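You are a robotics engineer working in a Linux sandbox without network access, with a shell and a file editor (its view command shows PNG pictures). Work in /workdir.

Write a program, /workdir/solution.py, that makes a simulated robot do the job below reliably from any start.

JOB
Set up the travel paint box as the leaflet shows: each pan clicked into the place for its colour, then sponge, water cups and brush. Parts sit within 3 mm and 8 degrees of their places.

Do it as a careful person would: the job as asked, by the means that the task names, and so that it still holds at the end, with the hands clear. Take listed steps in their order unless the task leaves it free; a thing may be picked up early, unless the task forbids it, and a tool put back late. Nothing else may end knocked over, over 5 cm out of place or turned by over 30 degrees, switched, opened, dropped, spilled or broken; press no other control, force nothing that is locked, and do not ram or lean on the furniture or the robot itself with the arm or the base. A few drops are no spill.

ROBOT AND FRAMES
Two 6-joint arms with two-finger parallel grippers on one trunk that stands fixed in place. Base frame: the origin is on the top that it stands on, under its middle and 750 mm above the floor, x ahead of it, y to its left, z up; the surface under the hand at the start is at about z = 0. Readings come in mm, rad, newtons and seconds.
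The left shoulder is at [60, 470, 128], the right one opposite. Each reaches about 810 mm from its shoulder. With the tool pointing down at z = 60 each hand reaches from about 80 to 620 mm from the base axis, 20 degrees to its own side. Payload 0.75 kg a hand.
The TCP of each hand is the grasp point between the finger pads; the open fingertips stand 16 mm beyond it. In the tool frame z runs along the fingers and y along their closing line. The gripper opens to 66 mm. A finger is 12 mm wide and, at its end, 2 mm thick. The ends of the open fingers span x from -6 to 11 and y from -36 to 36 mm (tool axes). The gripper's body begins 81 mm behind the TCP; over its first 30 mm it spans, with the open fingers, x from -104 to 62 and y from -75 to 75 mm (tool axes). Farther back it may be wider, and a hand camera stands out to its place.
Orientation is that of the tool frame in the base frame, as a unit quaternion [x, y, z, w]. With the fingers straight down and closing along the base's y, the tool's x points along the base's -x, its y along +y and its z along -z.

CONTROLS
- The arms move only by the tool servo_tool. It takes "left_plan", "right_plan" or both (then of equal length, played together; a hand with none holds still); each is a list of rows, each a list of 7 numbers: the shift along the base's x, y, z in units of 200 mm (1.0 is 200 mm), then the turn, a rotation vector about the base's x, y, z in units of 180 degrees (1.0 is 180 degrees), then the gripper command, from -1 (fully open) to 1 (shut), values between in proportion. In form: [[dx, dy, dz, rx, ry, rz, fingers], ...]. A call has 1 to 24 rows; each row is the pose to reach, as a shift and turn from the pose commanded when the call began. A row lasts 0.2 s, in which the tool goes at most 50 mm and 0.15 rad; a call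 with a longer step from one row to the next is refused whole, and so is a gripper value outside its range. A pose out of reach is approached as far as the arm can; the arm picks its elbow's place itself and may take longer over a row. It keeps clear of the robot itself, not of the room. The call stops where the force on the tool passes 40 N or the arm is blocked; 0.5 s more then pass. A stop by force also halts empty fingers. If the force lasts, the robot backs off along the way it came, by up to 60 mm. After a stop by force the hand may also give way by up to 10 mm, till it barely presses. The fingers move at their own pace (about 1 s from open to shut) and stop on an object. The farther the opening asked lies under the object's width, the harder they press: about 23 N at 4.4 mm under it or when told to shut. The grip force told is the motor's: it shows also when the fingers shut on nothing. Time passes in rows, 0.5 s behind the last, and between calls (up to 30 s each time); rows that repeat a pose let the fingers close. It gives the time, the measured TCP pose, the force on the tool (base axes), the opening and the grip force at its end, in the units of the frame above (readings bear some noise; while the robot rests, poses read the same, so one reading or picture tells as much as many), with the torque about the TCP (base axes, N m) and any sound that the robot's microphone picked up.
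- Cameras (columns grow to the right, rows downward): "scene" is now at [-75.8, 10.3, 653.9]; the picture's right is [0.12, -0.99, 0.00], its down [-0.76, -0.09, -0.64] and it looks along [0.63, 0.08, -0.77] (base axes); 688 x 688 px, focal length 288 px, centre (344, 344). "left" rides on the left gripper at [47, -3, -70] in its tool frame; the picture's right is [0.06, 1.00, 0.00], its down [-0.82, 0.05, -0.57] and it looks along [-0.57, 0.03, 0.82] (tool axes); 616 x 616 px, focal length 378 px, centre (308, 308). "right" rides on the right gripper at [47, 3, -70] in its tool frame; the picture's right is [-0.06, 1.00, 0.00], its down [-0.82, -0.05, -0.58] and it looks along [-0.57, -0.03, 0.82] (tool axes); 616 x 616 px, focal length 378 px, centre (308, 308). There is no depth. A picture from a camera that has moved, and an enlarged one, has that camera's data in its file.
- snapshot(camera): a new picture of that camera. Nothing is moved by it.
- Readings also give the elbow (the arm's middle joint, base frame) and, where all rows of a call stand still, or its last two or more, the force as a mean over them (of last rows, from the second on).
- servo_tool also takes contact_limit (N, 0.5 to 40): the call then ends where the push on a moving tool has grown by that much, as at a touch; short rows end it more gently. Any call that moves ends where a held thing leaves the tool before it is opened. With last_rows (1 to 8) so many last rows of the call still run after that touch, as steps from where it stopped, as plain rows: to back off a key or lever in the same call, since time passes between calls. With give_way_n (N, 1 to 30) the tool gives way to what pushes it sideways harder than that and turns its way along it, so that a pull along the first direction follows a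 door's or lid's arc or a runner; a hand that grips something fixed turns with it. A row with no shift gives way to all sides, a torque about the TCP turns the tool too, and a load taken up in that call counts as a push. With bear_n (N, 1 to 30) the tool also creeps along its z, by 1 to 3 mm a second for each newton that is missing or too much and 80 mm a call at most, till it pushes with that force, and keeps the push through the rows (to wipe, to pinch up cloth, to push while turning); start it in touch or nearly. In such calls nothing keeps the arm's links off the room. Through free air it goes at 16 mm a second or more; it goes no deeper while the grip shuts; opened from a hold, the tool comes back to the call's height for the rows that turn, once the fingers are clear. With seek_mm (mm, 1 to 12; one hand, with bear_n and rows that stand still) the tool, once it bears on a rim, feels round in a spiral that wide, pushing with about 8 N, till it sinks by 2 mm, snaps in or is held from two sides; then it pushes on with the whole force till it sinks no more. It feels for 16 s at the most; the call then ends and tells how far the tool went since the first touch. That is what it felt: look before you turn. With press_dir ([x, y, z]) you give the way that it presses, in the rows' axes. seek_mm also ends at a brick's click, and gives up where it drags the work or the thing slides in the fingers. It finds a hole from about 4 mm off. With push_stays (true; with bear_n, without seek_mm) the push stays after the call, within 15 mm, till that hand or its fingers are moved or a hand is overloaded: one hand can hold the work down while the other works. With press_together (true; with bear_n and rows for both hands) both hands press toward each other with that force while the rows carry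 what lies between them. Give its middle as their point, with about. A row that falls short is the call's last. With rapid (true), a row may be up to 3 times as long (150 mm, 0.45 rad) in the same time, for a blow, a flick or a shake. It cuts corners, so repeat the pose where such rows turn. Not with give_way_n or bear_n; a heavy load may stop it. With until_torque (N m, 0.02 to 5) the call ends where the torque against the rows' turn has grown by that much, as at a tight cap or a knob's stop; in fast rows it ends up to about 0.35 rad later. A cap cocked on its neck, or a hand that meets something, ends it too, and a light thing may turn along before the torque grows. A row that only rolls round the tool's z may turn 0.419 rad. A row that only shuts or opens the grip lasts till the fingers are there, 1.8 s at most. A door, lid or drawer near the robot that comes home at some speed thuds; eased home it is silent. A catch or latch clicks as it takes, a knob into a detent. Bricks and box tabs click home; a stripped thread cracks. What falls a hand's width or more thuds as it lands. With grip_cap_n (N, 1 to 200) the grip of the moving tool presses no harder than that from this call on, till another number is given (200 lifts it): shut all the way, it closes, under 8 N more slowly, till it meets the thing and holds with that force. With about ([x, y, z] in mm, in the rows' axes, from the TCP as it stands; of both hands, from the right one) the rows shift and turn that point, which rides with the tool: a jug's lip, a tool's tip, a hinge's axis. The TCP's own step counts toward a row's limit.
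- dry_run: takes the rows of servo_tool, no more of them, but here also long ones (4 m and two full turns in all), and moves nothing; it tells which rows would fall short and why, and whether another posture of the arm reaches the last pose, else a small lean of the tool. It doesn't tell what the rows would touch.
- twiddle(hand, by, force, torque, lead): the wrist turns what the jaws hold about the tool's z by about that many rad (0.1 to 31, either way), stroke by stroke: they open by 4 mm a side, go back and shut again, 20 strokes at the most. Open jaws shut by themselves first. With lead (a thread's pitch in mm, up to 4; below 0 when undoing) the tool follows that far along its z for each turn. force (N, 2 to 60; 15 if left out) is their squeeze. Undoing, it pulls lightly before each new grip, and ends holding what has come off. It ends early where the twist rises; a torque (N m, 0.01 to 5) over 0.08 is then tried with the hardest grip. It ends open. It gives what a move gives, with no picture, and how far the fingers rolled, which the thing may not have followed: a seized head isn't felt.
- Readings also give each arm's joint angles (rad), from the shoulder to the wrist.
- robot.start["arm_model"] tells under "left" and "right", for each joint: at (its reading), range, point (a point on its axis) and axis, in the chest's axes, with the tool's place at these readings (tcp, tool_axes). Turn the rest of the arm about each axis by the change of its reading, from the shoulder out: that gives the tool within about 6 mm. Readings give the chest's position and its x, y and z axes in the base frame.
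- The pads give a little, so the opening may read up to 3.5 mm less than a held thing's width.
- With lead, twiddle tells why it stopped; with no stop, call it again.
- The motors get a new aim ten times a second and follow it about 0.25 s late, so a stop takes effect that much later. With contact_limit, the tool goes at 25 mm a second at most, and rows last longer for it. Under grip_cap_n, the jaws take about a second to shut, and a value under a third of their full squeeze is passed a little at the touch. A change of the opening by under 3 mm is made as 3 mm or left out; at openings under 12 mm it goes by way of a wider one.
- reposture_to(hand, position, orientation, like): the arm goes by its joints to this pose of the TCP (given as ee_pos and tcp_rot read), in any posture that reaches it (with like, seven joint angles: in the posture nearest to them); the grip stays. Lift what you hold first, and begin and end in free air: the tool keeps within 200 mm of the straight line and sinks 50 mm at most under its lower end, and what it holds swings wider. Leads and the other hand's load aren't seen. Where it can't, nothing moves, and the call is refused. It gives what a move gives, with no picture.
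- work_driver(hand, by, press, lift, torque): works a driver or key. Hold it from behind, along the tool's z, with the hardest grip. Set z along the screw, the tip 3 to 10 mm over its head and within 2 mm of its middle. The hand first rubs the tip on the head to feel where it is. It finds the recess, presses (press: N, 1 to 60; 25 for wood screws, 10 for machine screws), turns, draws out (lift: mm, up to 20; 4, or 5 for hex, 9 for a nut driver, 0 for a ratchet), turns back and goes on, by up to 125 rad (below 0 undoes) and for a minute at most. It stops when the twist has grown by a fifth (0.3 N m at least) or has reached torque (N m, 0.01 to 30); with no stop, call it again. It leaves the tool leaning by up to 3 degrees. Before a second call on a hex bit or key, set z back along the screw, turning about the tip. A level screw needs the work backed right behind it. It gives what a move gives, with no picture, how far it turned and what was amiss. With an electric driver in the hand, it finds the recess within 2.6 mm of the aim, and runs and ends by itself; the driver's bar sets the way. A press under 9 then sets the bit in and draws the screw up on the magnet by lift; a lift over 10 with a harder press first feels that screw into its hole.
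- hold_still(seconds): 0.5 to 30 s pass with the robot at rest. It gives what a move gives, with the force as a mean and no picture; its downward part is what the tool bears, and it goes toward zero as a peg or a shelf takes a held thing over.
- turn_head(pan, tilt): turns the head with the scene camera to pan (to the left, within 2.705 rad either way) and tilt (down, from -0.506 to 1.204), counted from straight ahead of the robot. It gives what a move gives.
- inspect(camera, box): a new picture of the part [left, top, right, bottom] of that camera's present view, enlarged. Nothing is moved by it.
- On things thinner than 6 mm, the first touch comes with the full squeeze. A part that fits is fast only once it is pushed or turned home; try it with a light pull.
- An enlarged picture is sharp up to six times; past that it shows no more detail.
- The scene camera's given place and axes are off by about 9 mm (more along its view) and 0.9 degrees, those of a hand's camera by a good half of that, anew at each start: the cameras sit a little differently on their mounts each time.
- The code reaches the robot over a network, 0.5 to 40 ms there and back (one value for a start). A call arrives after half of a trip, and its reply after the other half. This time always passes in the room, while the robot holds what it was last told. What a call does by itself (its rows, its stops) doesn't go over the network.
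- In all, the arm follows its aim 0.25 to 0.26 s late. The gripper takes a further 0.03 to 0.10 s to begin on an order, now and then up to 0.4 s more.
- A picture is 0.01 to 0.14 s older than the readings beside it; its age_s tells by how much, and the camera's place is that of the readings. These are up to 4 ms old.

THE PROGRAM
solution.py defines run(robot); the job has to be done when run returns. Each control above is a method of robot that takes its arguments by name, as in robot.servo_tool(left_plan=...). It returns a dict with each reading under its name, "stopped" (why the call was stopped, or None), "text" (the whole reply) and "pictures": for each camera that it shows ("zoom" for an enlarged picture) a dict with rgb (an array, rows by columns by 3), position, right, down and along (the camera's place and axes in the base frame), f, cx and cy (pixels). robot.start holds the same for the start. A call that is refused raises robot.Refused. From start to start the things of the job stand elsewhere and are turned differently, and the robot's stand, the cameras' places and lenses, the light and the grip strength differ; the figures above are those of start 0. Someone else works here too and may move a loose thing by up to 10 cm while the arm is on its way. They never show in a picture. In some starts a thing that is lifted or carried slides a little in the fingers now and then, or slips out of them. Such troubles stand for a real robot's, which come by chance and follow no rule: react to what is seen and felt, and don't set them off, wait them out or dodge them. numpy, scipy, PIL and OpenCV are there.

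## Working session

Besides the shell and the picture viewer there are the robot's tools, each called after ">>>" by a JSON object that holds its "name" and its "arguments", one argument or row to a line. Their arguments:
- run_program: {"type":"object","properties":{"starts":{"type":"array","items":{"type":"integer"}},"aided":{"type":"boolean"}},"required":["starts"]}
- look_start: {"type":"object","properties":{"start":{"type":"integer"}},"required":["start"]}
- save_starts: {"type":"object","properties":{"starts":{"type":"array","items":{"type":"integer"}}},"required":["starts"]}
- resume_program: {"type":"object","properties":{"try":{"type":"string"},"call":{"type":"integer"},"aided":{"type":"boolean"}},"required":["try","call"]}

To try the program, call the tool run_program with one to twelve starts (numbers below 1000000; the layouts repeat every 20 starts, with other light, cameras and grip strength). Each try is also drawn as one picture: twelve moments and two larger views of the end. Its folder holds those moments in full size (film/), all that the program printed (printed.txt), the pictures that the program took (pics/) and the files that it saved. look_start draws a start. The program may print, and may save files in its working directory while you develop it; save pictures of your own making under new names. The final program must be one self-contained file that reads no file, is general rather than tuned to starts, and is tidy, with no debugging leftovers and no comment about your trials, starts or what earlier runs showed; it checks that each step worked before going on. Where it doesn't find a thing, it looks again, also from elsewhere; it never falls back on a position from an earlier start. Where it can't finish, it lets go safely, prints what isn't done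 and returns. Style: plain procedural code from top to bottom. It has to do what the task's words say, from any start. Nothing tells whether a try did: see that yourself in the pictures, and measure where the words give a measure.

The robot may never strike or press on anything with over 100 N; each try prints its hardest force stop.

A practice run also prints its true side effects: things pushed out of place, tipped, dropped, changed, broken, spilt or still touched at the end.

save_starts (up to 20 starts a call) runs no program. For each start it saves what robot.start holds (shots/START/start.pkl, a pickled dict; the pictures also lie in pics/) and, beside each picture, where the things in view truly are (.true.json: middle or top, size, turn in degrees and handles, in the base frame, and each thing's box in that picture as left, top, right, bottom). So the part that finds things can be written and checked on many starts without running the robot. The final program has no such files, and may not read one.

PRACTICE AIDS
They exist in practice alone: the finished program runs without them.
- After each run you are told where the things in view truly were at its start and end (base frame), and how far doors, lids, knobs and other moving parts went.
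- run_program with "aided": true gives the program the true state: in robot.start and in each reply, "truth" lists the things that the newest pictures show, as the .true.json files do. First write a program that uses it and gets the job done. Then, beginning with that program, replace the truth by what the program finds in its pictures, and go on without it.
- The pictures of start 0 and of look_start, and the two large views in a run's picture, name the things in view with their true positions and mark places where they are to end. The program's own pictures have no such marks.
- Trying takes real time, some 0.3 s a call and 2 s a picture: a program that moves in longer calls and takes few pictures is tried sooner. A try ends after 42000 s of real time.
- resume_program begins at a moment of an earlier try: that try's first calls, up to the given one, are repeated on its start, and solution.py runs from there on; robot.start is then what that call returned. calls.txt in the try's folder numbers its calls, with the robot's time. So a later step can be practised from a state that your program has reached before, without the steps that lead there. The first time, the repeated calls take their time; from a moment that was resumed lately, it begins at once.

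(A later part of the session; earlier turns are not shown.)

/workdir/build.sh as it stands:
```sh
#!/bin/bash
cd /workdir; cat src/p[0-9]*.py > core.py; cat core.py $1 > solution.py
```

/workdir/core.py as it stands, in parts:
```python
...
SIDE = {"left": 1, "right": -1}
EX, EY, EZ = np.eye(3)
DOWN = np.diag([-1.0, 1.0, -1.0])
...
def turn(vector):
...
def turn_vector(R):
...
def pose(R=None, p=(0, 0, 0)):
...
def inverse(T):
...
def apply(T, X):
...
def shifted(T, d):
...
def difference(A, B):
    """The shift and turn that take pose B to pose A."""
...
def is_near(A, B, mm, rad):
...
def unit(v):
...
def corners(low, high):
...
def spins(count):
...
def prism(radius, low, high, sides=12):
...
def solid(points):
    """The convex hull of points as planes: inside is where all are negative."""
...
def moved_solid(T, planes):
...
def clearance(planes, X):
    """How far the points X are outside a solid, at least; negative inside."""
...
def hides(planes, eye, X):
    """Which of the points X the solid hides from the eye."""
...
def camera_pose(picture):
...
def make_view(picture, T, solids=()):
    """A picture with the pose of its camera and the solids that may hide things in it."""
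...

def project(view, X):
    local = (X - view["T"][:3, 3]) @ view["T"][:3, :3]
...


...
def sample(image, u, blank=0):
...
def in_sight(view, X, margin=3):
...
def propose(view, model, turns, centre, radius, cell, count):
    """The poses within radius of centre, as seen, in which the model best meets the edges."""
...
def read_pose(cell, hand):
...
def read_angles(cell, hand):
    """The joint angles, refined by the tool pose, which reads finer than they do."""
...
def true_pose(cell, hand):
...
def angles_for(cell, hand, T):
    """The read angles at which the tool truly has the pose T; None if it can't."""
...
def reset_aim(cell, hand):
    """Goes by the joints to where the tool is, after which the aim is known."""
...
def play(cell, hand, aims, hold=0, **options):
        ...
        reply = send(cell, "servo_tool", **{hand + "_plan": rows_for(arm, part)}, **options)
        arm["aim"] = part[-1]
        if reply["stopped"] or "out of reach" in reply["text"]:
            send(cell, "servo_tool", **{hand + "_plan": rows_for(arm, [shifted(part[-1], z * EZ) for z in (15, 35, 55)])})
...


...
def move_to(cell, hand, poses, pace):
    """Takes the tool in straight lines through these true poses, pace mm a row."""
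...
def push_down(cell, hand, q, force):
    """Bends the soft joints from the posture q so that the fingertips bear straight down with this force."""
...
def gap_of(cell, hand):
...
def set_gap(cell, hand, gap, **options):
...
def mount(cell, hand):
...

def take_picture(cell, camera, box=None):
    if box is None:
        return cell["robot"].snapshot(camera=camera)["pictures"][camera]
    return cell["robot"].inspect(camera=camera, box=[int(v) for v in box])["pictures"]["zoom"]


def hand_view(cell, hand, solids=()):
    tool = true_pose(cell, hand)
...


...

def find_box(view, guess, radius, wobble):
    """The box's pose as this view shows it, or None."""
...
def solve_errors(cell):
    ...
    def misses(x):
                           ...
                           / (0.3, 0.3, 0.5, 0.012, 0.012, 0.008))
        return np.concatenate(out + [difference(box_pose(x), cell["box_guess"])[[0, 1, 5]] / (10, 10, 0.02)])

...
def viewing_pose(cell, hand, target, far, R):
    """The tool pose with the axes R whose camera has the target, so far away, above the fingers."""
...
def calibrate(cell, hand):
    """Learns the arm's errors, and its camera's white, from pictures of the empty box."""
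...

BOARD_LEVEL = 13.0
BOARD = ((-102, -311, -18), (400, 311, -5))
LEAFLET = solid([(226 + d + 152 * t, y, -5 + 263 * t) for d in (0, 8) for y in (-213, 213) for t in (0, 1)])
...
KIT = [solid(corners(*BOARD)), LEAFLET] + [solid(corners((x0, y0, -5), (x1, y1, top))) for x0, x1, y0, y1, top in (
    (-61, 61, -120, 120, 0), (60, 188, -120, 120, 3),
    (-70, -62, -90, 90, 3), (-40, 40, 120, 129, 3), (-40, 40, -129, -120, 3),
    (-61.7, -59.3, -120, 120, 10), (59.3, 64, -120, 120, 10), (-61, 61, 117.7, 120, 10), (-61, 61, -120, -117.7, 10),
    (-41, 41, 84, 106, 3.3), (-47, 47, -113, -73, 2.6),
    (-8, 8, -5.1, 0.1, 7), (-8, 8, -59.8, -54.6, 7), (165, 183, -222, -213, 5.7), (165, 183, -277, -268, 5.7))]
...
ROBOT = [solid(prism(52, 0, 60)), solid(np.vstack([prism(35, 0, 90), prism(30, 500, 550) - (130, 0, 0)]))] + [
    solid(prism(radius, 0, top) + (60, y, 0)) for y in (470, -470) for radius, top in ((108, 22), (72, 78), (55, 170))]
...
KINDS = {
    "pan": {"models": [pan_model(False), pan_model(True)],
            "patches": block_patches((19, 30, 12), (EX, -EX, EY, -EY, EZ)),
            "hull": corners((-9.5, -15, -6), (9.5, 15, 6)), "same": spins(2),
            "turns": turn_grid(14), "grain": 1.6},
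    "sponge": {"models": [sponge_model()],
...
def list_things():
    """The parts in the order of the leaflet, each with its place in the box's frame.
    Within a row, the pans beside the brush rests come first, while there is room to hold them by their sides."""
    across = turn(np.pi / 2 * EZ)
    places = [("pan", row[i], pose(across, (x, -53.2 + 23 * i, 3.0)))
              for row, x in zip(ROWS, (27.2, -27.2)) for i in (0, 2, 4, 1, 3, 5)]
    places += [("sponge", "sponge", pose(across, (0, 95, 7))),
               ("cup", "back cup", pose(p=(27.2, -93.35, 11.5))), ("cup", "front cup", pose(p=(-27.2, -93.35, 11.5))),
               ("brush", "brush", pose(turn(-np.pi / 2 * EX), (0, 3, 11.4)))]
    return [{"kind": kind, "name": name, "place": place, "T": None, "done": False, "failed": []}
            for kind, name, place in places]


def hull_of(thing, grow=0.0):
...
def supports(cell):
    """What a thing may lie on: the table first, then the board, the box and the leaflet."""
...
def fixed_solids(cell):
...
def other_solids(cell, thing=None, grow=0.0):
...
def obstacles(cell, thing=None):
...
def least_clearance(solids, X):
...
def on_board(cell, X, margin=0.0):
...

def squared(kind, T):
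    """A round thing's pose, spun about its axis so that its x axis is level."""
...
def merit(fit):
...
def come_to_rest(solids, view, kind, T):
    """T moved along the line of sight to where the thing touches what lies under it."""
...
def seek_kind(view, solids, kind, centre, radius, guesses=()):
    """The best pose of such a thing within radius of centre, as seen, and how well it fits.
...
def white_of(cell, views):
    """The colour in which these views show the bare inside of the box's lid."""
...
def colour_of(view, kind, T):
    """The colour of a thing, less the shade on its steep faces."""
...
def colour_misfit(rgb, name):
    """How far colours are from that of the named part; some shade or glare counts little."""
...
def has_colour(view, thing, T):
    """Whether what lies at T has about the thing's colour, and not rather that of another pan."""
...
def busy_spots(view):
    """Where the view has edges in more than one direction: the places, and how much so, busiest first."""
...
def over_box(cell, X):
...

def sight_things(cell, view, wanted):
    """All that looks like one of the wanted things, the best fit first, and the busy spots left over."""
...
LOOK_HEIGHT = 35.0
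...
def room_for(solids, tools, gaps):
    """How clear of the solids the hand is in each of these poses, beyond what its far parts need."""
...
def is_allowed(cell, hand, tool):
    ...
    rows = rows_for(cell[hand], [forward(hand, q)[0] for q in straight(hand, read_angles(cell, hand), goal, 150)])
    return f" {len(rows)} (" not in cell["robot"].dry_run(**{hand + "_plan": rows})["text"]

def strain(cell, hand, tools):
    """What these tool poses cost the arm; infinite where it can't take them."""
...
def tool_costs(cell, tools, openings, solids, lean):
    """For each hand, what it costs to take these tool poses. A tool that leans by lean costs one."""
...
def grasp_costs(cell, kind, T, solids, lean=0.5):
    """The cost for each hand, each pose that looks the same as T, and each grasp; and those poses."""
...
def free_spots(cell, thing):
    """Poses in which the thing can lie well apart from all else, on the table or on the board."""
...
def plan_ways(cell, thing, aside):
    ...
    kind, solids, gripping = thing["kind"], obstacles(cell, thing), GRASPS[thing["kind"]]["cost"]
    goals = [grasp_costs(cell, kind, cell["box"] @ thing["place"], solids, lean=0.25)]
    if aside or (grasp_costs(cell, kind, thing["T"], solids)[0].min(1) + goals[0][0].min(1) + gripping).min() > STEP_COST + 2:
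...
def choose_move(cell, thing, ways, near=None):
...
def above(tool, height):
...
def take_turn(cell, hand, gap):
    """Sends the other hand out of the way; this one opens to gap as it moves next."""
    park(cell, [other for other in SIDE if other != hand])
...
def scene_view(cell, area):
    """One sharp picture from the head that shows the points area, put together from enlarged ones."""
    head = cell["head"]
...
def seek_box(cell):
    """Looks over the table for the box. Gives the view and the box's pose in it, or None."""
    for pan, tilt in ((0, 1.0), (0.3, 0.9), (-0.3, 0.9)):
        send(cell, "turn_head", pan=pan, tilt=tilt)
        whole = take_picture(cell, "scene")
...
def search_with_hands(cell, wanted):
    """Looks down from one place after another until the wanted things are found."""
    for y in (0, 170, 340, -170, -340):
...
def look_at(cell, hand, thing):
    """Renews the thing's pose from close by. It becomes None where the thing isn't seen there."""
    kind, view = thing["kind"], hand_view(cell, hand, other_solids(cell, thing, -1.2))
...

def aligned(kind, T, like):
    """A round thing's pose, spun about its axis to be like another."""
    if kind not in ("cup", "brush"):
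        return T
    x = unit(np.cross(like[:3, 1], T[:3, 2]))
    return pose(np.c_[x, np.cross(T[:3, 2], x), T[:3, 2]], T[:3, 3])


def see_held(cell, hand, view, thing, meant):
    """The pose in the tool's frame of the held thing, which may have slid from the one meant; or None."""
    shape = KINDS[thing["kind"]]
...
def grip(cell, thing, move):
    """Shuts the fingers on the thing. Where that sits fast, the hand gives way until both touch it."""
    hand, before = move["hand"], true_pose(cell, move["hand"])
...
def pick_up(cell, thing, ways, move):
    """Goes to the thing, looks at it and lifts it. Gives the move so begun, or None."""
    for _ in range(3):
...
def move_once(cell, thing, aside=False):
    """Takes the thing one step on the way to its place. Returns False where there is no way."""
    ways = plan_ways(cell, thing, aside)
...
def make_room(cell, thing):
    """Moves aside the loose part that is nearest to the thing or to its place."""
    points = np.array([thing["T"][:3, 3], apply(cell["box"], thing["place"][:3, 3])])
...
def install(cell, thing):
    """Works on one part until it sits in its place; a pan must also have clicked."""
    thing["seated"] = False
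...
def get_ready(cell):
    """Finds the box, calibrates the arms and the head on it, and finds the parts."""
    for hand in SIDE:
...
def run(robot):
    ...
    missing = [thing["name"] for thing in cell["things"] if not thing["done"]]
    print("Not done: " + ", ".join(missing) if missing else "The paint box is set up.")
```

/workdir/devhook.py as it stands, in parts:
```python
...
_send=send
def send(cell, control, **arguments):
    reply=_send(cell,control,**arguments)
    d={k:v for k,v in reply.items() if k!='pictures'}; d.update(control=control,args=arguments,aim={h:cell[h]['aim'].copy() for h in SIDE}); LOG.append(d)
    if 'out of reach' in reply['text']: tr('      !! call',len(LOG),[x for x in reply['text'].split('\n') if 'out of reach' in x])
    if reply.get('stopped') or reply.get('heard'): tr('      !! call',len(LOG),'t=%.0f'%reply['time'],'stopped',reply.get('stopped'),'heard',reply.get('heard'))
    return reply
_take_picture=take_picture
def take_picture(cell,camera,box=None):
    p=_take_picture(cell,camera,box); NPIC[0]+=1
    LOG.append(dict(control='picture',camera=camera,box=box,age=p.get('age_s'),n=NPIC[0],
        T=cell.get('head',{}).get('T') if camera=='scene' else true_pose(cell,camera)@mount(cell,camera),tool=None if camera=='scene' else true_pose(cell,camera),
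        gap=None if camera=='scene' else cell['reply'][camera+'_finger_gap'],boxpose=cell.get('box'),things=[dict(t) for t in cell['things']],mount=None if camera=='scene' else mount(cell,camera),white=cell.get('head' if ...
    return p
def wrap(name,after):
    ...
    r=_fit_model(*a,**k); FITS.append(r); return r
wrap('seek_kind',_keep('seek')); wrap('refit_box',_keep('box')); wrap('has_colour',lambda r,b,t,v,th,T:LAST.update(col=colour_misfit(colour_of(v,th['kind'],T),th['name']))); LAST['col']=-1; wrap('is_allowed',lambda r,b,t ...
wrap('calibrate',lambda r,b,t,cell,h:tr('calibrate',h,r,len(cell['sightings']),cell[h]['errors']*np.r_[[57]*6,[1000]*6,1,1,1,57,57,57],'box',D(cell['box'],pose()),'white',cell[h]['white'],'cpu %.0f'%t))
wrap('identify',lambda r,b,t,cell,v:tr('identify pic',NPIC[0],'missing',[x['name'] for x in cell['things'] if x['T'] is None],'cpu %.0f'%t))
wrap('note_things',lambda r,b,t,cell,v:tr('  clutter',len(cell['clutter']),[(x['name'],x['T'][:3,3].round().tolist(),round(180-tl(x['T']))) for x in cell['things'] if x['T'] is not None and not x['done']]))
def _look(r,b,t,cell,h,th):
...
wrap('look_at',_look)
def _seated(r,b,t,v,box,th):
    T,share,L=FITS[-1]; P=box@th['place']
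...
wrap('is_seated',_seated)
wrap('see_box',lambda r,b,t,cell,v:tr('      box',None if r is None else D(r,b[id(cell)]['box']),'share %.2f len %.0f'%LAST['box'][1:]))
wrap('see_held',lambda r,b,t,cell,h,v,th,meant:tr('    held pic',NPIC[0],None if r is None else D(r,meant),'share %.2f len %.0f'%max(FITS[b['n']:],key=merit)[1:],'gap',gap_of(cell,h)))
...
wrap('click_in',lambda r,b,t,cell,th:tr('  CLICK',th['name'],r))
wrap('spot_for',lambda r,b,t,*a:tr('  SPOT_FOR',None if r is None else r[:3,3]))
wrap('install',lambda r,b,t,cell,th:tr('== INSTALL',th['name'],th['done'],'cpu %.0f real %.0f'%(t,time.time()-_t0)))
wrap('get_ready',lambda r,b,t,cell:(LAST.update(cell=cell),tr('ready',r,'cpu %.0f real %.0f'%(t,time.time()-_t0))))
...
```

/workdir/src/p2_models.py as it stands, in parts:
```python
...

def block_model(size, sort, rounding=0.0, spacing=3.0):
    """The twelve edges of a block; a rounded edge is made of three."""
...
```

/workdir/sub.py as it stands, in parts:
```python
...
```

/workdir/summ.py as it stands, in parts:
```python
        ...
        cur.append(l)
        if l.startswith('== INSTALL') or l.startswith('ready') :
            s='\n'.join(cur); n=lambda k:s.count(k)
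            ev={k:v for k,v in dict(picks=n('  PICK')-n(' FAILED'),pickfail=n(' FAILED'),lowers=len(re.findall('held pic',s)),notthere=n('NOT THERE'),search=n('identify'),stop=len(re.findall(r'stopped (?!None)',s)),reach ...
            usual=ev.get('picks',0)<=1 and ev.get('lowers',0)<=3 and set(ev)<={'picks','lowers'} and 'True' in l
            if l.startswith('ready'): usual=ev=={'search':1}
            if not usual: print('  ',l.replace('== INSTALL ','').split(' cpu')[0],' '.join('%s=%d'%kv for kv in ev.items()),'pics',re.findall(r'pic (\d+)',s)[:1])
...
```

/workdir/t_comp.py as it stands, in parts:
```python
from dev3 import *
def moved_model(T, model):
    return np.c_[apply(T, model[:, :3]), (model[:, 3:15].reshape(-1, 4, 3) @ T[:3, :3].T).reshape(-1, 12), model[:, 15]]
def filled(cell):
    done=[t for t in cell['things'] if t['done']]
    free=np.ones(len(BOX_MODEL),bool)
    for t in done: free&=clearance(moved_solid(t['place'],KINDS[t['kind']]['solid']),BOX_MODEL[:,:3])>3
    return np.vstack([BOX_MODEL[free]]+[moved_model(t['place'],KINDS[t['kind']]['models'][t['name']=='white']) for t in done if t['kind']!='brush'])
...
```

View /tmp/v.png

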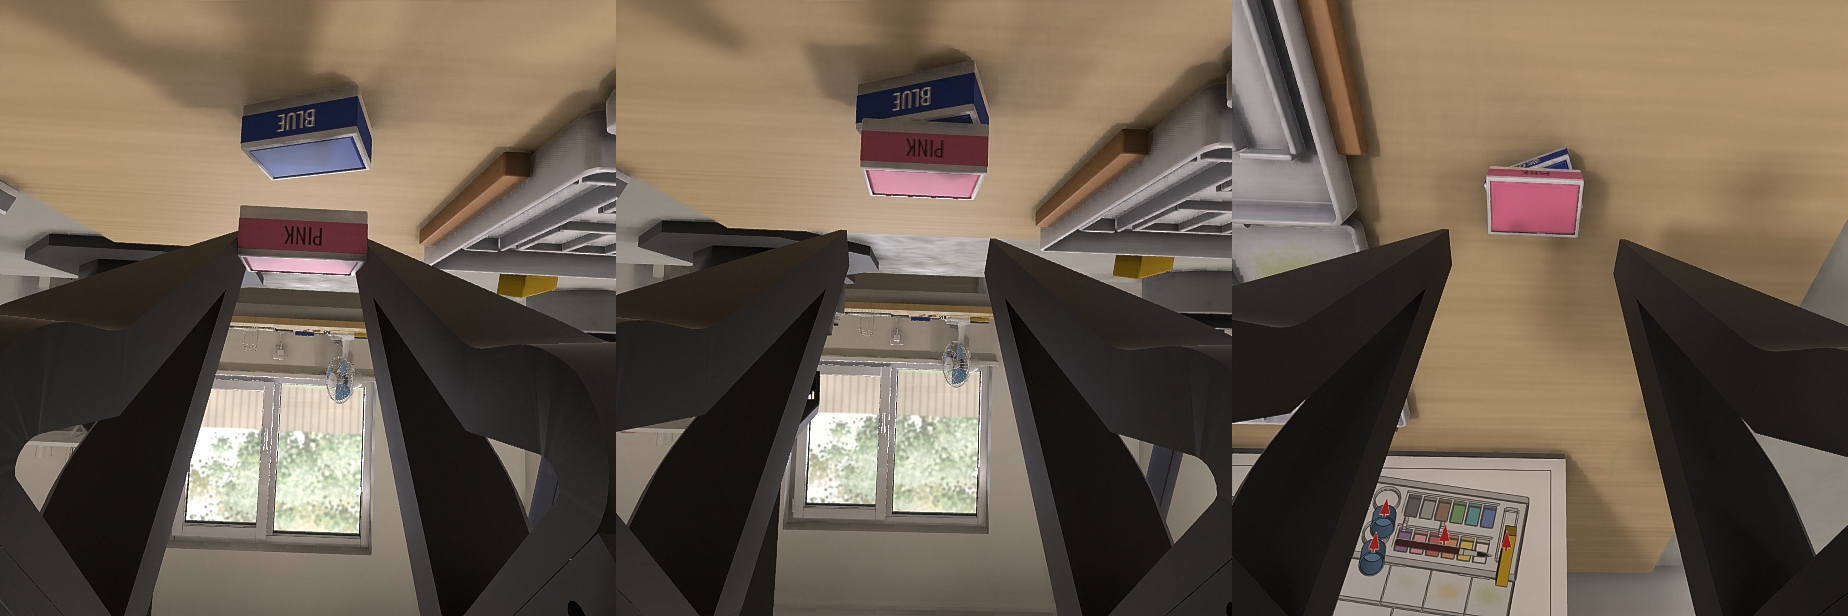

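```bash
cd /workdir; cp -r src src_v1; cat > edit1.py <<'E'
from sub import *
# ---- models
sub('p2','''def block_model(''','''def moved_model(T, model):
    vectors = model[:, 3:15].reshape(-1, 4, 3) @ T[:3, :3].T
    return np.c_[apply(T, model[:, :3]), vectors.reshape(-1, 12), model[:, 15]]


def block_model(''')
# ---- vision
sub('p3','''def project(view, X):''','''def behind(view, solids):
    return dict(view, solids=view["solids"] + solids)


def project(view, X):''')
# ---- motion
subdef('p4','send','''
def send(cell, control, **arguments):
    """Calls a control and counts the clicks that it hears. Gives the reply, or None if it is refused."""
    try:
        reply = getattr(cell["robot"], control)(**arguments)
    except cell["robot"].Refused:
        return None
    heard = str(reply.get("heard"))
    cell["clicks"] += ("snap" in heard) - ("pop" in heard)
    if "left_ee_pos" in reply:
        cell["reply"] = reply
    return reply
''')
sub('p4','''        arm["aim"] = part[-1]
''','''        if reply is None:
            return False
        arm["aim"] = part[-1]
''')
# ---- calibration
subdef('p5','take_picture','''
def take_picture(cell, camera, box=None):
    if box is None:
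        return send(cell, "snapshot", camera=camera)["pictures"][camera]
    return send(cell, "inspect", camera=camera, box=[int(v) for v in box])["pictures"]["zoom"]
''')
subdef('p5','hand_view','''
def hand_view(cell, hand):
    tool = true_pose(cell, hand)
    fingers = [moved_solid(tool, planes) for planes in finger_solids(gap_of(cell, hand))]
    return dict(make_view(take_picture(cell, hand), tool @ mount(cell, hand), fingers), white=cell[hand]["white"])
''')
subdef('p5','refit_box','''
def refit_box(view, T, reaches=(4, 3, 2, 1, 1), model=BOX_MODEL):
    return fit_model(view, model, T, reaches, spread=(20, 20, 20, 0.05, 0.05, 0.05))
''')
subdef('p5','find_box','''
def find_box(view, guess, radius, wobble, model=BOX_MODEL):
    """The box's pose as this view shows it, or None. As the pockets repeat, it is also tried one pocket further."""
    steps = np.arange(-wobble, wobble + 0.01, 0.05)
    turns = np.array([turn((a, b, c)) @ guess[:3, :3] for a in steps for b in steps for c in steps])
    starts = propose(view, model, turns, guess[:3, 3], radius, 3.5, 6) + [guess]
    T = max((refit_box(view, T, (9, 7, 5, 3, 2, 1), model) for T in starts), key=lambda fit: fit[1])[0]
    fits = [refit_box(view, shifted(T, T[:3, 1] * 23 * k), (7, 5, 3, 2, 1, 1), model) for k in (-1, 0, 1)]
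    T, share, length = max(fits, key=lambda fit: fit[1])
    return T if share > 0.6 and length > 500 else None
''')
# ---- world
sub('p6','''    across = turn(np.pi / 2 * EZ)
    places = [("pan", row[i], pose(across,''','''    places = [("pan", row[i], pose(ACROSS,''')
sub('p6','pose(across, (0, 95, 7))','pose(ACROSS, (0, 95, 7))')
sub('p6','BOARD_LEVEL = 13.0\n','ACROSS = turn(np.pi / 2 * EZ)\nBOARD_LEVEL = 13.0\n')
sub('p6','''    return [{"kind": kind, "name": name, "place": place, "T": None, "done": False, "failed": []}
            for kind, name, place in places]
''','''    return [{"kind": kind, "name": name, "model": KINDS[kind]["models"][name == "white"], "place": place, "T": None,
             "seated": False, "clicked": kind != "pan", "done": False, "failed": [], "missed_at": []}
            for kind, name, place in places]


def loose_things(cell, but=None):
    return [thing for thing in cell["things"] if not thing["done"] and thing is not but]


def place_of(cell, thing):
    return cell["box"] @ thing["place"]
''')
sub('p6','''def squared(kind, T):''','''def aligned(kind, T, like):
    """A round thing's pose, spun about its axis to be like another."""
    if kind not in ("cup", "brush"):
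        return T
    x = unit(np.cross(like[:3, 1], T[:3, 2]))
    return pose(np.c_[x, np.cross(T[:3, 2], x), T[:3, 2]], T[:3, 3])


def squared(kind, T):''')
# ---- seeing
subdef('p7','sight_things','''
def open_spots(cell, view):
    """The busy spots of a view at which a part could lie, and how busy they are."""
    spots, busy = busy_spots(view)
    is_open = (least_clearance(ROBOT, spots[:, None]) > 8) & in_sight(view, spots + 12 * EZ)
    is_open &= (spots[:, 0] > 20) & (spots[:, 0] < 660) & (np.abs(spots[:, 1] - cell["box"][1, 3]) < 470)
    is_open &= ~over_box(cell, spots) | ("bare" in cell)
    return spots[is_open], busy[is_open]


def sight_things(cell, view, wanted, spots):
    """All at these spots that isn't known and looks like one of the wanted things, the best fit first."""
    solids = supports(cell) + [hull_of(thing) for thing in cell["things"] if thing["done"]]
    known = [hull_of(thing, 5) for thing in cell["things"] if thing["T"] is not None]
    sightings, around = [], np.array([(x, y, 0) for x in range(-14, 15, 4) for y in range(-14, 15, 4)])
    for spot in spots:
        if any(hides(planes, view["T"][:3, 3], spot[None] - 15 * EZ)[0] for planes in known):
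            continue
        nearby = sample(view["rgb"], project(view, spot + around)) / view["white"]
        for kind in sorted({thing["kind"] for thing in wanted if np.sort(colour_misfit(nearby, thing["name"]))[2] < 0.22}):
            T, share, length = seek_kind(view, solids, kind, spot, np.abs(KINDS[kind]["hull"]).max() + 5)
            T = come_to_rest(solids, view, kind, T)
            colour = colour_of(view, kind, T)
            misfit = min(colour_misfit(colour, thing["name"]) for thing in wanted if thing["kind"] == kind)
            is_box = ("bare" in cell and over_box(cell, T[:3, 3])
                      and np.abs(colour - colour_of(cell["bare"], kind, T)).max() < 0.12)
            if share > 0.55 and merit((T, share, length)) > 35 and misfit < 0.5 and not is_box:
                sightings.append({"kind": kind, "T": squared(kind, T), "colour": colour, "merit": merit((T, share, length))})
                if sightings[-1]["merit"] > 60:
                    known.append(hull_of(sightings[-1], 3))
    kept = []
    for sighting in sorted(sightings, key=lambda sighting: -sighting["merit"]):
        core = apply(sighting["T"], 0.5 * KINDS[sighting["kind"]]["skin"])
        if all(clearance(hull_of(other), core).min() > 0 for other in kept):
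            kept.append(sighting)
    return kept


def doubt_of(thing, sighting):
    """How unlikely it is that the sighting is this thing; the more so where it has been sought in vain."""
    if sighting["kind"] != thing["kind"]:
        return 9.0
    in_vain = sum(np.linalg.norm(spot - sighting["T"][:3, 3]) < 25 for spot in thing["missed_at"])
    return colour_misfit(sighting["colour"], thing["name"]) + 6 / (sighting["merit"] - 20) + 0.12 * in_vain ** 2
''')
subdef('p7','identify','''
def identify(cell, view, spots):
    """Gives a pose to each thing that lacks one and that the view shows at one of the spots."""
    wanted = [thing for thing in cell["things"] if thing["T"] is None]
    sightings = sight_things(cell, view, wanted, spots)
    doubts = [[doubt_of(thing, sighting) for sighting in sightings] + [0.6] * len(wanted) for thing in wanted]
    for i, j in zip(*linear_sum_assignment(np.reshape(doubts, (len(wanted), len(sightings) + len(wanted))))):
        if j < len(sightings):
            wanted[i]["T"] = sightings[j]["T"]


def notice_others(cell, view, thing, centre):
    """Renews the poses of other parts that have come to lie near centre since they were last seen."""
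    others, spots = loose_things(cell, thing), open_spots(cell, view)[0]
    is_close = np.linalg.norm((spots - centre)[:, :2], axis=1) < np.abs(KINDS[thing["kind"]]["hull"]).max() + 45
    for sighting in sight_things(cell, view, others, spots[is_close & ~over_box(cell, spots)]):
        doubts = [doubt_of(other, sighting) + (other["T"] is not None and not is_near(other["T"], sighting["T"], 120, 9))
                  for other in others]
        if min(doubts) < 0.55:
            others[np.argmin(doubts)]["T"] = sighting["T"]
''')
sub('p8','''grasp_costs(cell, kind, cell["box"] @ thing["place"], solids''','''grasp_costs(cell, kind, place_of(cell, thing), solids''')
sub('p8','''cell["robot"].dry_run(**{hand + "_plan": rows})["text"]''','''send(cell, "dry_run", **{hand + "_plan": rows})["text"]''')
E
python edit1.py
cat > src/p9_task.py <<'E'


# ---------------------------------------------------------------- looking round

def parking_pose(hand):
    return pose(DOWN, (300, 540 * SIDE[hand], 280))


def park(cell, hands):
    for hand in hands:
        if not is_near(true_pose(cell, hand), parking_pose(hand), 50, 0.3):
            travel(cell, hand, parking_pose(hand))


def take_turn(cell, hand, gap):
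    """Sends the other hand out of the way; this one opens to gap as it moves next."""
    park(cell, [other for other in SIDE if other != hand])
    cell[hand]["grip"] = 1 - gap / 33


def scene_view(cell, area):
    """One sharp picture from the head that shows the points area, put together from enlarged ones."""
    head = cell["head"]
    u, side = project(head, area), int(0.42 * head["f"])
    size = np.array(head["rgb"].shape[1::-1])
    counts = np.minimum(np.ceil(np.ptp(u, axis=0) / side), size // side).astype(int)
    left, top = np.clip((u.min(0) + u.max(0) - counts * side) / 2, 0, size - counts * side).astype(int)
    tiles = [[take_picture(cell, "scene", (x, y, x + side, y + side)) for x in left + side * np.arange(counts[0])]
             for y in top + side * np.arange(counts[1])]
    rgb = np.vstack([np.hstack([tile["rgb"] for tile in row]) for row in tiles])
    return dict(make_view(dict(tiles[0][0], rgb=rgb), head["T"]), white=head.get("white"))


def seek_box(cell):
    """Looks over the table for the box. Gives the view and the box's pose in it, or None."""
    for pan, tilt in ((0, 1.0), (0.3, 0.9), (-0.3, 0.9)):
        send(cell, "turn_head", pan=pan, tilt=tilt)
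        whole = take_picture(cell, "scene")
        cell["head"] = make_view(whole, camera_pose(whole))
        view = scene_view(cell, corners((60, -600, 0), (620, 600, 0)))
        for yaw in (0, 0.25, -0.25):
            for place in ((x, y, RIB_LEVEL) for x in (300, 450) for y in (0, 170, -170)):
                box = find_box(view, pose(turn(yaw * EZ), place), 110, 0.1)
                if box is not None:
                    return view, box
    return None


def set_box(cell, T):
    cell["box"] = pose(turn(turn_vector(T[:3, :3])[2] * EZ), (*T[:2, 3], RIB_LEVEL))
    for thing in cell["things"]:
        if thing["done"]:
            thing["T"] = place_of(cell, thing)


def filled_box(cell, view):
    """The edges of the box and of the parts in it, as far as those parts let the view show them."""
    model, solids, eye = BOX_MODEL, [KIT[2] + (0, 0, 0, 0.8)], apply(inverse(cell["box"]), view["T"][:3, 3])
    inside = [thing for thing in cell["things"] if thing["done"]]
    for thing in inside:
        solids.append(moved_solid(thing["place"], KINDS[thing["kind"]]["solid"]))
        model = model[clearance(solids[-1], model[:, :3]) > 3]
    model = np.vstack([model] + [moved_model(thing["place"], thing["model"]) for thing in inside])
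    for planes in solids:
        model = model[~hides(planes + (0, 0, 0, 1.2), eye, model[:, :3])]
    return model


def see_box(cell, view):
    """The box's pose in a view, or None. As the box may slide, this renews its place."""
    model = filled_box(cell, view)
    view = behind(view, [hull_of(thing, 1.5) for thing in loose_things(cell) if thing["T"] is not None])
    for reaches in ((4, 3, 2, 1, 1), (10, 8, 6, 4, 2, 1, 1)):
        box, share, length = fit_model(view, model, cell["box"], reaches, spread=(4, 4, 1.5, 0.008, 0.008, 0.015))
        if share > 0.48 and length > 300:
            set_box(cell, box)
            return box
    return None


def is_seated(cell, view, box, thing):
    """Whether the view, in which the box has the pose box, shows the thing in its place."""
    kind, place = thing["kind"], box @ thing["place"]
    view = behind(view, other_solids(cell, thing, -1.2) + [moved_solid(box, KIT[2])])
    spread = (3, 3, 1.5) + (1.5 / np.abs(KINDS[kind]["hull"]).max(),) * 3
    T, share, _ = fit_model(view, thing["model"], place, (3, 2, 1, 0.6), spread=spread)
    return bool(share > 0.45 and is_near(aligned(kind, T, place), place, 2.3, 0.1) and has_colour(view, thing, T))


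def survey(cell, view):
    """Finds the parts in a view from above. Gives the spots at which there is much to see."""
    view = behind(view, supports(cell)[1:3] + ROBOT)
    spots, busy = open_spots(cell, view)
    identify(cell, view, spots)
    return spots[busy > 0.12]


def note_clutter(cell, spots):
    """Keeps what else stands beside the board, so that the hands stay clear of it."""
    spots = spots[~on_board(cell, spots, -35) & (least_clearance(other_solids(cell) + ROBOT, spots[:, None]) > 22)]
    groups = [spots[np.linalg.norm(spots - spot, axis=1) < 70] * (1, 1, 0) for spot in spots]
    cell["clutter"] = [solid(np.vstack(group[:, None] + prism(6, 0, 30, 6))) for group in groups]


def search_with_hands(cell, wanted):
    """Looks down from one place after another until the wanted things are found."""
    for y in (0, 170, 340, -170, -340):
        for x in (0, -150, 130):
            if all(thing["T"] is not None for thing in wanted):
                return
            target = apply(cell["box"], (x, y, 0))
            options = [(hand, viewing_pose(cell, hand, target, 260, R @ DOWN)) for hand in SIDE for R in spins(8)]
            hand, tool = min(options, key=lambda option: strain(cell, option[0], option[1][None])[0]
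                             + max(30 - room_for(fixed_solids(cell), option[1][None], 66)[0], 0))
            take_turn(cell, hand, 66)
            if travel(cell, hand, tool):
                survey(cell, hand_view(cell, hand))


def search(cell, thing):
    """Finds the box and all loose parts anew from the head, and this thing also from elsewhere if need be."""
    park(cell, SIDE)
    for other in loose_things(cell):
        other.update(T=None, seated=False)
    view = scene_view(cell, apply(cell["box"], corners((-240, -470, -18), (330, 470, 0))))
    if see_box(cell, view) is None:
        box = find_box(view, cell["box"], 110, 0.15, filled_box(cell, view))
        set_box(cell, cell["box"] if box is None else box)
    note_clutter(cell, survey(cell, view))
    if thing["T"] is None and len(thing["missed_at"]) < 3 and is_seated(cell, view, cell["box"], thing):
        thing["T"] = place_of(cell, thing)
    search_with_hands(cell, [thing])


def look_at(cell, hand, thing):
    """Renews the thing's pose from close by. It becomes None where the thing isn't seen there."""
    kind, view, centre = thing["kind"], hand_view(cell, hand), thing["T"][:3, 3]
    box = see_box(cell, view) if over_box(cell, centre) else None
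    thing["seated"] = box is not None and is_seated(cell, view, box, thing)
    if thing["seated"]:
        thing["T"] = box @ thing["place"]
        return True
    partly = behind(view, other_solids(cell, thing, -1.2))
    T, share, _ = seek_kind(partly, supports(cell) + other_solids(cell, thing), kind, centre, 14, [thing["T"]])
    if share < 0.5 or not has_colour(partly, thing, T):
        thing.update(T=None, missed_at=thing["missed_at"] + [centre])
        return False
    thing.update(T=squared(kind, T), missed_at=[])
    notice_others(cell, view, thing, centre)
    return True


def see_held(cell, hand, view, thing, meant):
    """The pose in the tool's frame of the held thing, which may have slid from the one meant; or None."""
    model, grain = thing["model"], KINDS[thing["kind"]]["grain"]
    view = dict(view, T=mount(cell, hand), solids=finger_solids(gap_of(cell, hand)))
    turns = np.array([turn(a * EY) @ meant[:3, :3] for a in np.arange(-0.6, 0.61, 0.04)])
    fits = [fit_model(view, model, T, grain * np.array([2, 1.2, 0.7, 0.4, 0.3]), meant, (3, 0.4, 3, 0.02, 0.3, 0.02))
            for T in propose(view, model, turns, meant[:3, 3], 14, grain, 4) + [meant]]
    T, share, _ = max(fits, key=merit)
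    return aligned(thing["kind"], T, meant) if share > 0.45 else None


# ---------------------------------------------------------------- handling the parts

SQUEEZE = {"pan": 18, "sponge": 8, "cup": 9, "brush": 12}


def is_home(thing):
    return thing["seated"] and thing["clicked"]


def holds(cell, move):
    return max(move["width"] - 7, 4) < gap_of(cell, move["hand"]) < move["width"] + 3.5


def let_go(cell, hand, opening):
    set_gap(cell, hand, opening)
    move_to(cell, hand, [above(true_pose(cell, hand), LOOK_HEIGHT)], 8)


def grip(cell, thing, move):
    """Shuts the fingers on the thing. Where that sits fast, the hand gives way until both touch it."""
    hand, before = move["hand"], true_pose(cell, move["hand"])
    set_gap(cell, hand, 0, grip_cap_n=SQUEEZE[thing["kind"]])
    excess = gap_of(cell, hand) - move["width"]
    if 1 < excess < 8:
        now = true_pose(cell, hand)
        move_to(cell, hand, [shifted(now, np.sign((now - before)[:3, 3] @ now[:3, 1]) * excess / 2 * now[:3, 1])], 2)
    return holds(cell, move)


def pick_up(cell, thing, ways, move):
    """Goes to the thing, looks at it and lifts it. Gives the move so begun, or None."""
    for _ in range(3):
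        hand, tool = move["hand"], move["tool"]
        take_turn(cell, hand, move["opening"])
        if not (travel(cell, hand, above(tool, LOOK_HEIGHT)) and look_at(cell, hand, thing)) or is_home(thing):
            break
        move = choose_move(cell, thing, ways, near=tool)
        if move is None:
            break
        if move["hand"] == hand and is_near(move["tool"], tool, 15, 0.4):
            tool = move["tool"]
            set_gap(cell, hand, move["opening"])
            if (move_to(cell, hand, [above(tool, 20), tool], 7) and is_near(true_pose(cell, hand), tool, 4, 0.1)
                    and grip(cell, thing, move) and move_to(cell, hand, [above(tool, 25)], 8) and holds(cell, move)):
                return move
            let_go(cell, hand, move["opening"])
            break
    thing["failed"].append(tool)
    return None


def take_aim(cell, thing, move):
    """Looks how the thing sits in the fingers and where its goal is.

    Gives the tool pose that joins them, or None where there is no room for it."""
    hand = move["hand"]
    view = hand_view(cell, hand)
    held = see_held(cell, hand, view, thing, move["meant"])
    if held is not None:
        move["held"] = held
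    thing["T"] = true_pose(cell, hand) @ move["held"]
    if move["final"]:
        box = see_box(cell, view)
        move["goal"] = (cell["box"] if box is None else box) @ move["place"]
    else:
        notice_others(cell, behind(view, [hull_of(thing)]), thing, move["goal"][:3, 3])
    tool, body = move["goal"] @ inverse(move["held"]), apply(move["goal"], KINDS[thing["kind"]]["skin"])
    is_free = all(clearance(hull_of(other), body).min() > 0 for other in loose_things(cell, thing) if other["T"] is not None)
    fits = angles_for(cell, hand, tool) is not None and room_for(obstacles(cell, thing), tool[None], move["opening"])[0] > -2
    return tool if is_free and fits else None


def lower(cell, thing, move):
    """Carries the held thing over its goal and lowers it. Returns whether it has come down there.

    In the box it takes aim once more from just above, and again whenever the thing catches on a rib."""
    hand = move["hand"]
    if not travel(cell, hand, above(move["goal"] @ inverse(move["held"]), 30), thing, move["held"]):
        return False
    for tries_left in range(5 if move["final"] else 0, -1, -1):
        tool = take_aim(cell, thing, move) if holds(cell, move) else None
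        if tool is None:
            return False
        if tries_left < 5:
            move_to(cell, hand, [above(tool, 7), above(tool, -1.5)], 3)
            miss = difference(true_pose(cell, hand) @ move["held"], move["goal"])[:3]
            is_level = thing["kind"] != "brush" or abs(miss @ move["goal"][:3, 2]) < 1.1
            if miss[2] < 2.1 and is_level or miss[2] < 5 and not tries_left:
                return True
        move_to(cell, hand, [above(tool, 10)], 6)
    return False


def other_spot(cell, thing, move, tried):
    """The best free spot, away from those tried, on which to lay down the thing as it is held; or None."""
    spots = [T for T in free_spots(cell, thing) if not any(is_near(T, other, 40, 9) for other in tried)]
    goals = np.reshape([T @ pose(R) for T in spots for R in KINDS[thing["kind"]]["same"]], (-1, 4, 4))
    costs = tool_costs(cell, goals @ inverse(move["held"]), move["opening"], obstacles(cell, thing), 0.5)
    costs = costs[list(SIDE).index(move["hand"])]
    return goals[np.argmin(costs)] if np.isfinite(costs).any() else None


def put_down(cell, thing, move):
    """Sets the held thing down at its goal, else on a free spot, else where it was taken from."""
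    hand, tried = move["hand"], []
    move.update(meant=move["held"], place=inverse(cell["box"]) @ move["goal"], opening=move["width"] + 6)
    while not lower(cell, thing, move):
        if not holds(cell, move):
            thing["T"] = None
            return
        tried.append(move["goal"])
        spot = other_spot(cell, thing, move, tried) if len(tried) < 3 else None
        if spot is None:
            travel(cell, hand, above(move["tool"], 30), thing, move["held"])
            move_to(cell, hand, [above(move["tool"], 7), move["tool"]], 3)
            break
        move.update(goal=spot, final=False)
    thing["T"] = true_pose(cell, hand) @ move["held"]
    let_go(cell, hand, move["opening"])
    look_at(cell, hand, thing)


def move_once(cell, thing, aside=False):
    """Takes the thing one step on the way to its place. Returns False where there is no way."""
    ways = plan_ways(cell, thing, aside)
    move = choose_move(cell, thing, ways)
    if move is None:
        return False
    move = pick_up(cell, thing, ways, move)
    if move is not None:
        clicks = cell["clicks"]
        thing.update(failed=[], seated=False)
        put_down(cell, thing, move)
        thing["clicked"] = thing["kind"] != "pan" or cell["clicks"] > clicks
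    return True


def make_room(cell, thing):
    """Moves aside the loose part that is nearest to the thing or to its place."""
    points = np.array([thing["T"][:3, 3], place_of(cell, thing)[:3, 3]])
    gaps = [(clearance(hull_of(other), points).min(), other) for other in loose_things(cell, thing) if other["T"] is not None]
    return any(move_once(cell, other, aside=True) for gap, other in sorted(gaps, key=lambda pair: pair[0]) if gap < 60)


def look_from_above(cell, thing, gap):
    """Takes a hand over the thing's place to look at it.

    If it is seated, gives the hand and the tool pose that puts the fingertips on its top; else None."""
    centre = place_of(cell, thing)[:3, 3]
    top = pose(cell["box"][:3, :3] @ ACROSS, centre + apply(pose(thing["place"][:3, :3]), KINDS[thing["kind"]]["hull"]).max(0) * EZ)
    tools = np.array([top @ pose(R @ DOWN) @ pose(p=-TIP) for R in spins(2)])
    costs = tool_costs(cell, shifted(tools, 10 * EZ), gap, fixed_solids(cell), 0.5)
    costs += [[0 if is_near(true_pose(cell, hand), tool, 80, 1.5) else 1.5 for tool in tools] for hand in SIDE]
    i, j = np.unravel_index(np.argmin(costs), costs.shape)
    hand = list(SIDE)[i]
    take_turn(cell, hand, gap)
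    if travel(cell, hand, above(tools[j], 20)) and look_at(cell, hand, thing) and thing["seated"]:
        return hand, shifted(tools[j], thing["T"][:3, 3] - centre)
    return None


def click_in(cell, thing):
    """Presses on the seated pan with both fingertips, harder each time. Returns whether it was heard to snap in."""
    clicks, found = cell["clicks"], look_from_above(cell, thing, 13)
    if found is None:
        return False
    hand, tool = found
    if move_to(cell, hand, [above(tool, 8), tool], 4):
        touch = read_angles(cell, hand)
        for force in (14, 22, 28, 33):
            if cell["clicks"] > clicks or not push_down(cell, hand, touch, force):
                break
    move_to(cell, hand, [above(tool, 25)], 8)
    return cell["clicks"] > clicks


def settle(cell, thing):
    """Makes sure of a part that lies at its place: a pan is pressed home, all else is looked at."""
    if thing["clicked"]:
        look_from_above(cell, thing, 45)
    else:
        thing["clicked"] = click_in(cell, thing) or thing["seated"] and click_in(cell, thing)


# ---------------------------------------------------------------- the job

TIME_LIMIT = 6000


def install(cell, thing):
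    """Works on one part until it sits in its place; a pan must also have clicked."""
    thing.update(seated=False, missed_at=[])
    for _ in range(10):
        if thing["T"] is None:
            search(cell, thing)
        if thing["T"] is not None and not is_home(thing) and is_near(thing["T"], place_of(cell, thing), 8, 9):
            settle(cell, thing)
        elif thing["T"] is None:
            return
        if is_home(thing) or cell["reply"]["time"] > TIME_LIMIT:
            break
        if thing["T"] is not None and not move_once(cell, thing) and not make_room(cell, thing):
            cell["clutter"] = []
    thing["done"] = is_home(thing)


def check_box(cell):
    """Presses in any pan that was heard to pop out, and marks the parts that the head doesn't see in place."""
    pans = [thing for thing in cell["things"] if thing["kind"] == "pan" and thing["done"]]
    for thing in pans[::-1]:
        if cell["clicks"] < len(pans):
            click_in(cell, thing)
            thing["done"] = thing["seated"]
    park(cell, SIDE)
    view = scene_view(cell, apply(cell["box"], corners((-70, -125, -5), (70, 125, 25))))
    box = see_box(cell, view)
    for thing in cell["things"]:
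        thing["done"] = thing["done"] and is_seated(cell, view, cell["box"] if box is None else box, thing)


def get_ready(cell):
    """Finds the box, calibrates the arms and the head on it, and finds the parts."""
    for hand in SIDE:
        move_to(cell, hand, [parking_pose(hand)], 40)
        reset_aim(cell, hand)
    found = seek_box(cell)
    if found is None:
        return False
    view, box = found
    set_box(cell, box)
    cell["box_guess"] = cell["box"]
    for hand in SIDE:
        take_turn(cell, hand, 66)
        if not (calibrate(cell, hand) or calibrate(cell, hand)):
            return False
    view["T"] = cell["head"]["T"] = cell["box"] @ inverse(box) @ view["T"]
    view["white"] = cell["head"]["white"] = white_of(cell, [view])
    note_clutter(cell, survey(cell, view))
    cell["bare"] = view
    search_with_hands(cell, cell["things"])
    return True


def run(robot):
    things = list_things()
    cell = {"robot": robot, "reply": robot.start, "things": things, "clicks": 0, "sightings": [], "clutter": []}
    for hand in SIDE:
        tool = read_pose(cell, hand)
        cell[hand] = {"aim": tool, "grip": -1.0, "ways": np.zeros(6), "trim": np.zeros((2, 6)), "errors": np.zeros(18),
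                      "mount": inverse(tool) @ camera_pose(robot.start["pictures"][hand]), "white": None}
    if get_ready(cell):
        steps = [[thing for thing in things if thing["kind"] == kind] for kind in KINDS]
        for step in steps + [things]:
            for _ in range(2):
                to_do = [thing for thing in step if not thing["done"]]
                for thing in to_do:
                    install(cell, thing)
                if to_do:
                    check_box(cell)
    park(cell, SIDE if "box" in cell else ())
    missing = [thing["name"] for thing in loose_things(cell)]
    print("Not done: " + ", ".join(missing) if missing else "The paint box is set up.")
E
./build.sh devhook.py; python -c "import core"; python - <<'E'
import pickle,collections
L=pickle.load(open('runs/017_start43/log.pkl','rb'))
print(collections.Counter(str(l.get('heard')) for l in L))
print(collections.Counter(str(l.get('stopped'))[:60] for l in L))
print([l['time'] for l in L if 'time' in l][-1])
print([l['text'] for l in L if l.get('heard')][0])
E
```

```text
Counter({'None': 4248, 'snap': 20, 'pop': 17})
Counter({'None': 4269, 'stopped in row 8 (left hand): the force on the tool passed i': 3, 'stopped in row 9 (left hand): the force on the tool passed i': 2, 'stopped in row 8 (left hand): the held thing left the tool; ': 1, 'stopped in row 16 (left hand): the held thing left the tool;': 1, 'stopped in row 6 (left hand): the force on the tool passed i': 1, 'stopped in row 7 (left hand): the force on the tool passed i': 1, 'stopped in row 5 (left hand): the held thing left the tool; ': 1, 'stopped in row 5 (left hand): the force on the tool passed i': 1, 'stopped in row 6 (left hand): the held thing left the tool; ': 1, 'stopped in row 14 (left hand): the force on the tool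 passed ': 1, 'stopped in row 4 (left hand): the held thing left the tool; ': 1, 'stopped in row 18 (left hand): the held thing left the tool;': 1, 'stopped in row 18 (left hand): the force on the tool passed ': 1})
9668.9
time: 257.6
left_ee_pos: [315.7, 31.8, 44.5]
left_tcp_rot: [0.726, 0.687, -0.005, 0.013]
left_wrist_force: [2.2, -3.6, 20.4]
left_mean force: [2.46, -2.82, 20.83]
left_torque: [0.14, 0.17, -0.04]
left_finger_gap: 13.3
left_finger_force: 0.0
left_joint angles: [1.042, 0.6, 0.0, 1.304, 0.003, 1.211, -0.588]
left_elbow: [169.9, 280.9, 342.1]
right_ee_pos: [299.0, -544.6, 281.2]
right_tcp_rot: [0.04, 0.999, -0.008, -0.009]
right_wrist_force: [-0.4, 0.4, -1.3]
right_mean force: [-0.48, 0.06, -0.25]
right_torque: [0.02, 0.0, -0.02]
right_finger_gap: 65.9
right_finger_force: 0.0
right_joint angles: [-0.286, -0.337, 0.0, 1.74, -0.021, 1.752, -0.209]
right_elbow: [19.0, -458.2, 431.1]
left joints allow a turn about the tool's z of: [2.443, -3.665]
chest position: [-0.1, -0.2, 128.1]
chest axes: [[1.0, 0.0, 0.0002], [0.0, 1.0, 0.0], [-0.0002, 0.0, 1.0]]
head pan, tilt: [-0.002, 1.0]
heard: snap
```

```bash
cd /workdir; export OMP_NUM_THREADS=1 OPENBLAS_NUM_THREADS=1; grep -c "def settle" src/p9_task.py; cat > edit2.py <<'E'
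from sub import *
sub('p9','''                return True
        move_to(cell, hand, [above(tool, 10)], 6)
    return False
''','''                return True
            if miss[2] > 5:
                break
        move_to(cell, hand, [above(tool, 10)], 6)
    move_to(cell, hand, [above(tool, 40)], 8)
    return False
''')
h='devhook.py'
sub(h,'''    reply=_send(cell,control,**arguments)
''','''    reply=_send(cell,control,**arguments)
    if reply is None: tr('      !! REFUSED',control); return reply
    if control in ('snapshot','inspect','dry_run'):
        if reply.get('heard'): tr('      !! heard in',control,reply.get('heard'))
        return reply
    if reply['time']>2300: raise RuntimeError('dev abort')
''')
sub(h,"wrap('refit_box',_keep('box')); ","")
sub(h,"lambda r,b,t,cell,v:tr('identify pic'","lambda r,b,t,cell,v,s:tr('identify pic'")
sub(h,"wrap('note_things',","wrap('note_clutter',")
sub(h,"def _seated(r,b,t,v,box,th):","def _seated(r,b,t,cell,v,box,th):")
sub(h,"'share %.2f len %.0f'%LAST['box'][1:]))","'share %.2f len %.0f'%FITS[-1][1:]))")
sub(h,"wrap('spot_for',","wrap('other_spot',")
sub(h,"wrap('install',","""_notice=notice_others
def notice_others(cell,view,thing,centre):
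    old=[t['T'] for t in cell['things']]; t0=time.process_time(); keep=dict(LAST); _notice(cell,view,thing,centre); LAST.update(keep)
    for t,T in zip(cell['things'],old):
        if t['T'] is not T: tr('      NOTICED pic',NPIC[0],t['name'],t['T'][:3,3],'was',None if T is None else T[:3,3])
wrap('lower',lambda r,b,t,cell,th,m:r or tr('  LOWER refused',th['name']))
wrap('check_box',lambda r,b,t,cell:tr('== CHECK clicks',cell['clicks'],'loose',len(loose_things(cell))))
wrap('install',""")
sub('summ.py',"denied=n('not allowed')","denied=n('not allowed'),noticed=n('NOTICED'),lowfail=n('LOWER refused'),refused=n('REFUSED')")
sub('summ.py',"if l.startswith('== INSTALL') or l.startswith('ready') :","if l.startswith('== ') or l.startswith('ready') :")
sub('summ.py',"            if l.startswith('ready')","            if l.startswith('== CHECK'): usual=not ev\n            if l.startswith('ready')")
E
python edit2.py; ./build.sh devhook.py
cat > t_not.py <<'E'
from dev3 import *
import time,sys
fresh={t['name']:t for t in list_things()}
for d,last in (('runs/017_start41',56),('runs/017_start40',139),('runs/017_start43',126),('runs/017_start45',111)):
    L,P,fs=runlog(d); t0=time.process_time(); cnt=0
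    tr=open(d+'/trace.txt').read()
    import re
    for kind,n,name in re.findall(r'(look|held) pic (\d+) ([a-z ]*?) ?(?:moved|\[)',tr):
        n=int(n)
        if n>last: break
        if kind=='look': cur=name
        v,cell,l=pic(d,n)
        cell['things']=[dict(fresh[t['name']],T=t['T'],done=t['done']) for t in cell['things']]
        th=thing(cell,cur)
        th['T']=[t for t in [m for m in P if m['n']==n+1][0]['things'] if t['name']==cur][0]['T']
        if th['T'] is None: continue
        c=th['T'][:3,3].copy()
        if kind=='held':
            th['T']=shifted(th['T'],30*EZ); v=behind(v,[hull_of(th)])
        if over_box(cell,c): continue
        old=[t['T'] for t in cell['things']]; cnt+=1
        notice_others(cell,v,th,c)
        for t,T in zip(cell['things'],old):
            if t['T'] is not T: print(d[-2:],kind,n,cur,'->',t['name'],t['T'][:3,3],T[:3,3])
    print(d,cnt,'cpu',time.process_time()-t0)
E
timeout 550 python t_not.py
```

```text
1
runs/017_start41 10 cpu 5.283224468Traceback (most recent call last):
  File "/workdir/t_not.py", line 22, in <module>
    notice_others(cell,v,th,c)
    ~~~~~~~~~~~~~^^^^^^^^^^^^^
  File "/workdir/core.py", line 1078, in notice_others
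    others[np.argmin(doubts)]["T"] = sighting["T"]
           ~~~~~~~~~^^^^^^^^
    return _wrapfunc(a, 'argmin', axis=axis, out=out, **kwds)
    return _wrapit(obj, method, *args, **kwds)
    conv = _array_converter(obj)
ValueError: setting an array element with a sequence. The requested array has an inhomogeneous shape after 1 dimensions. The detected shape was (12,) + inhomogeneous part.
```

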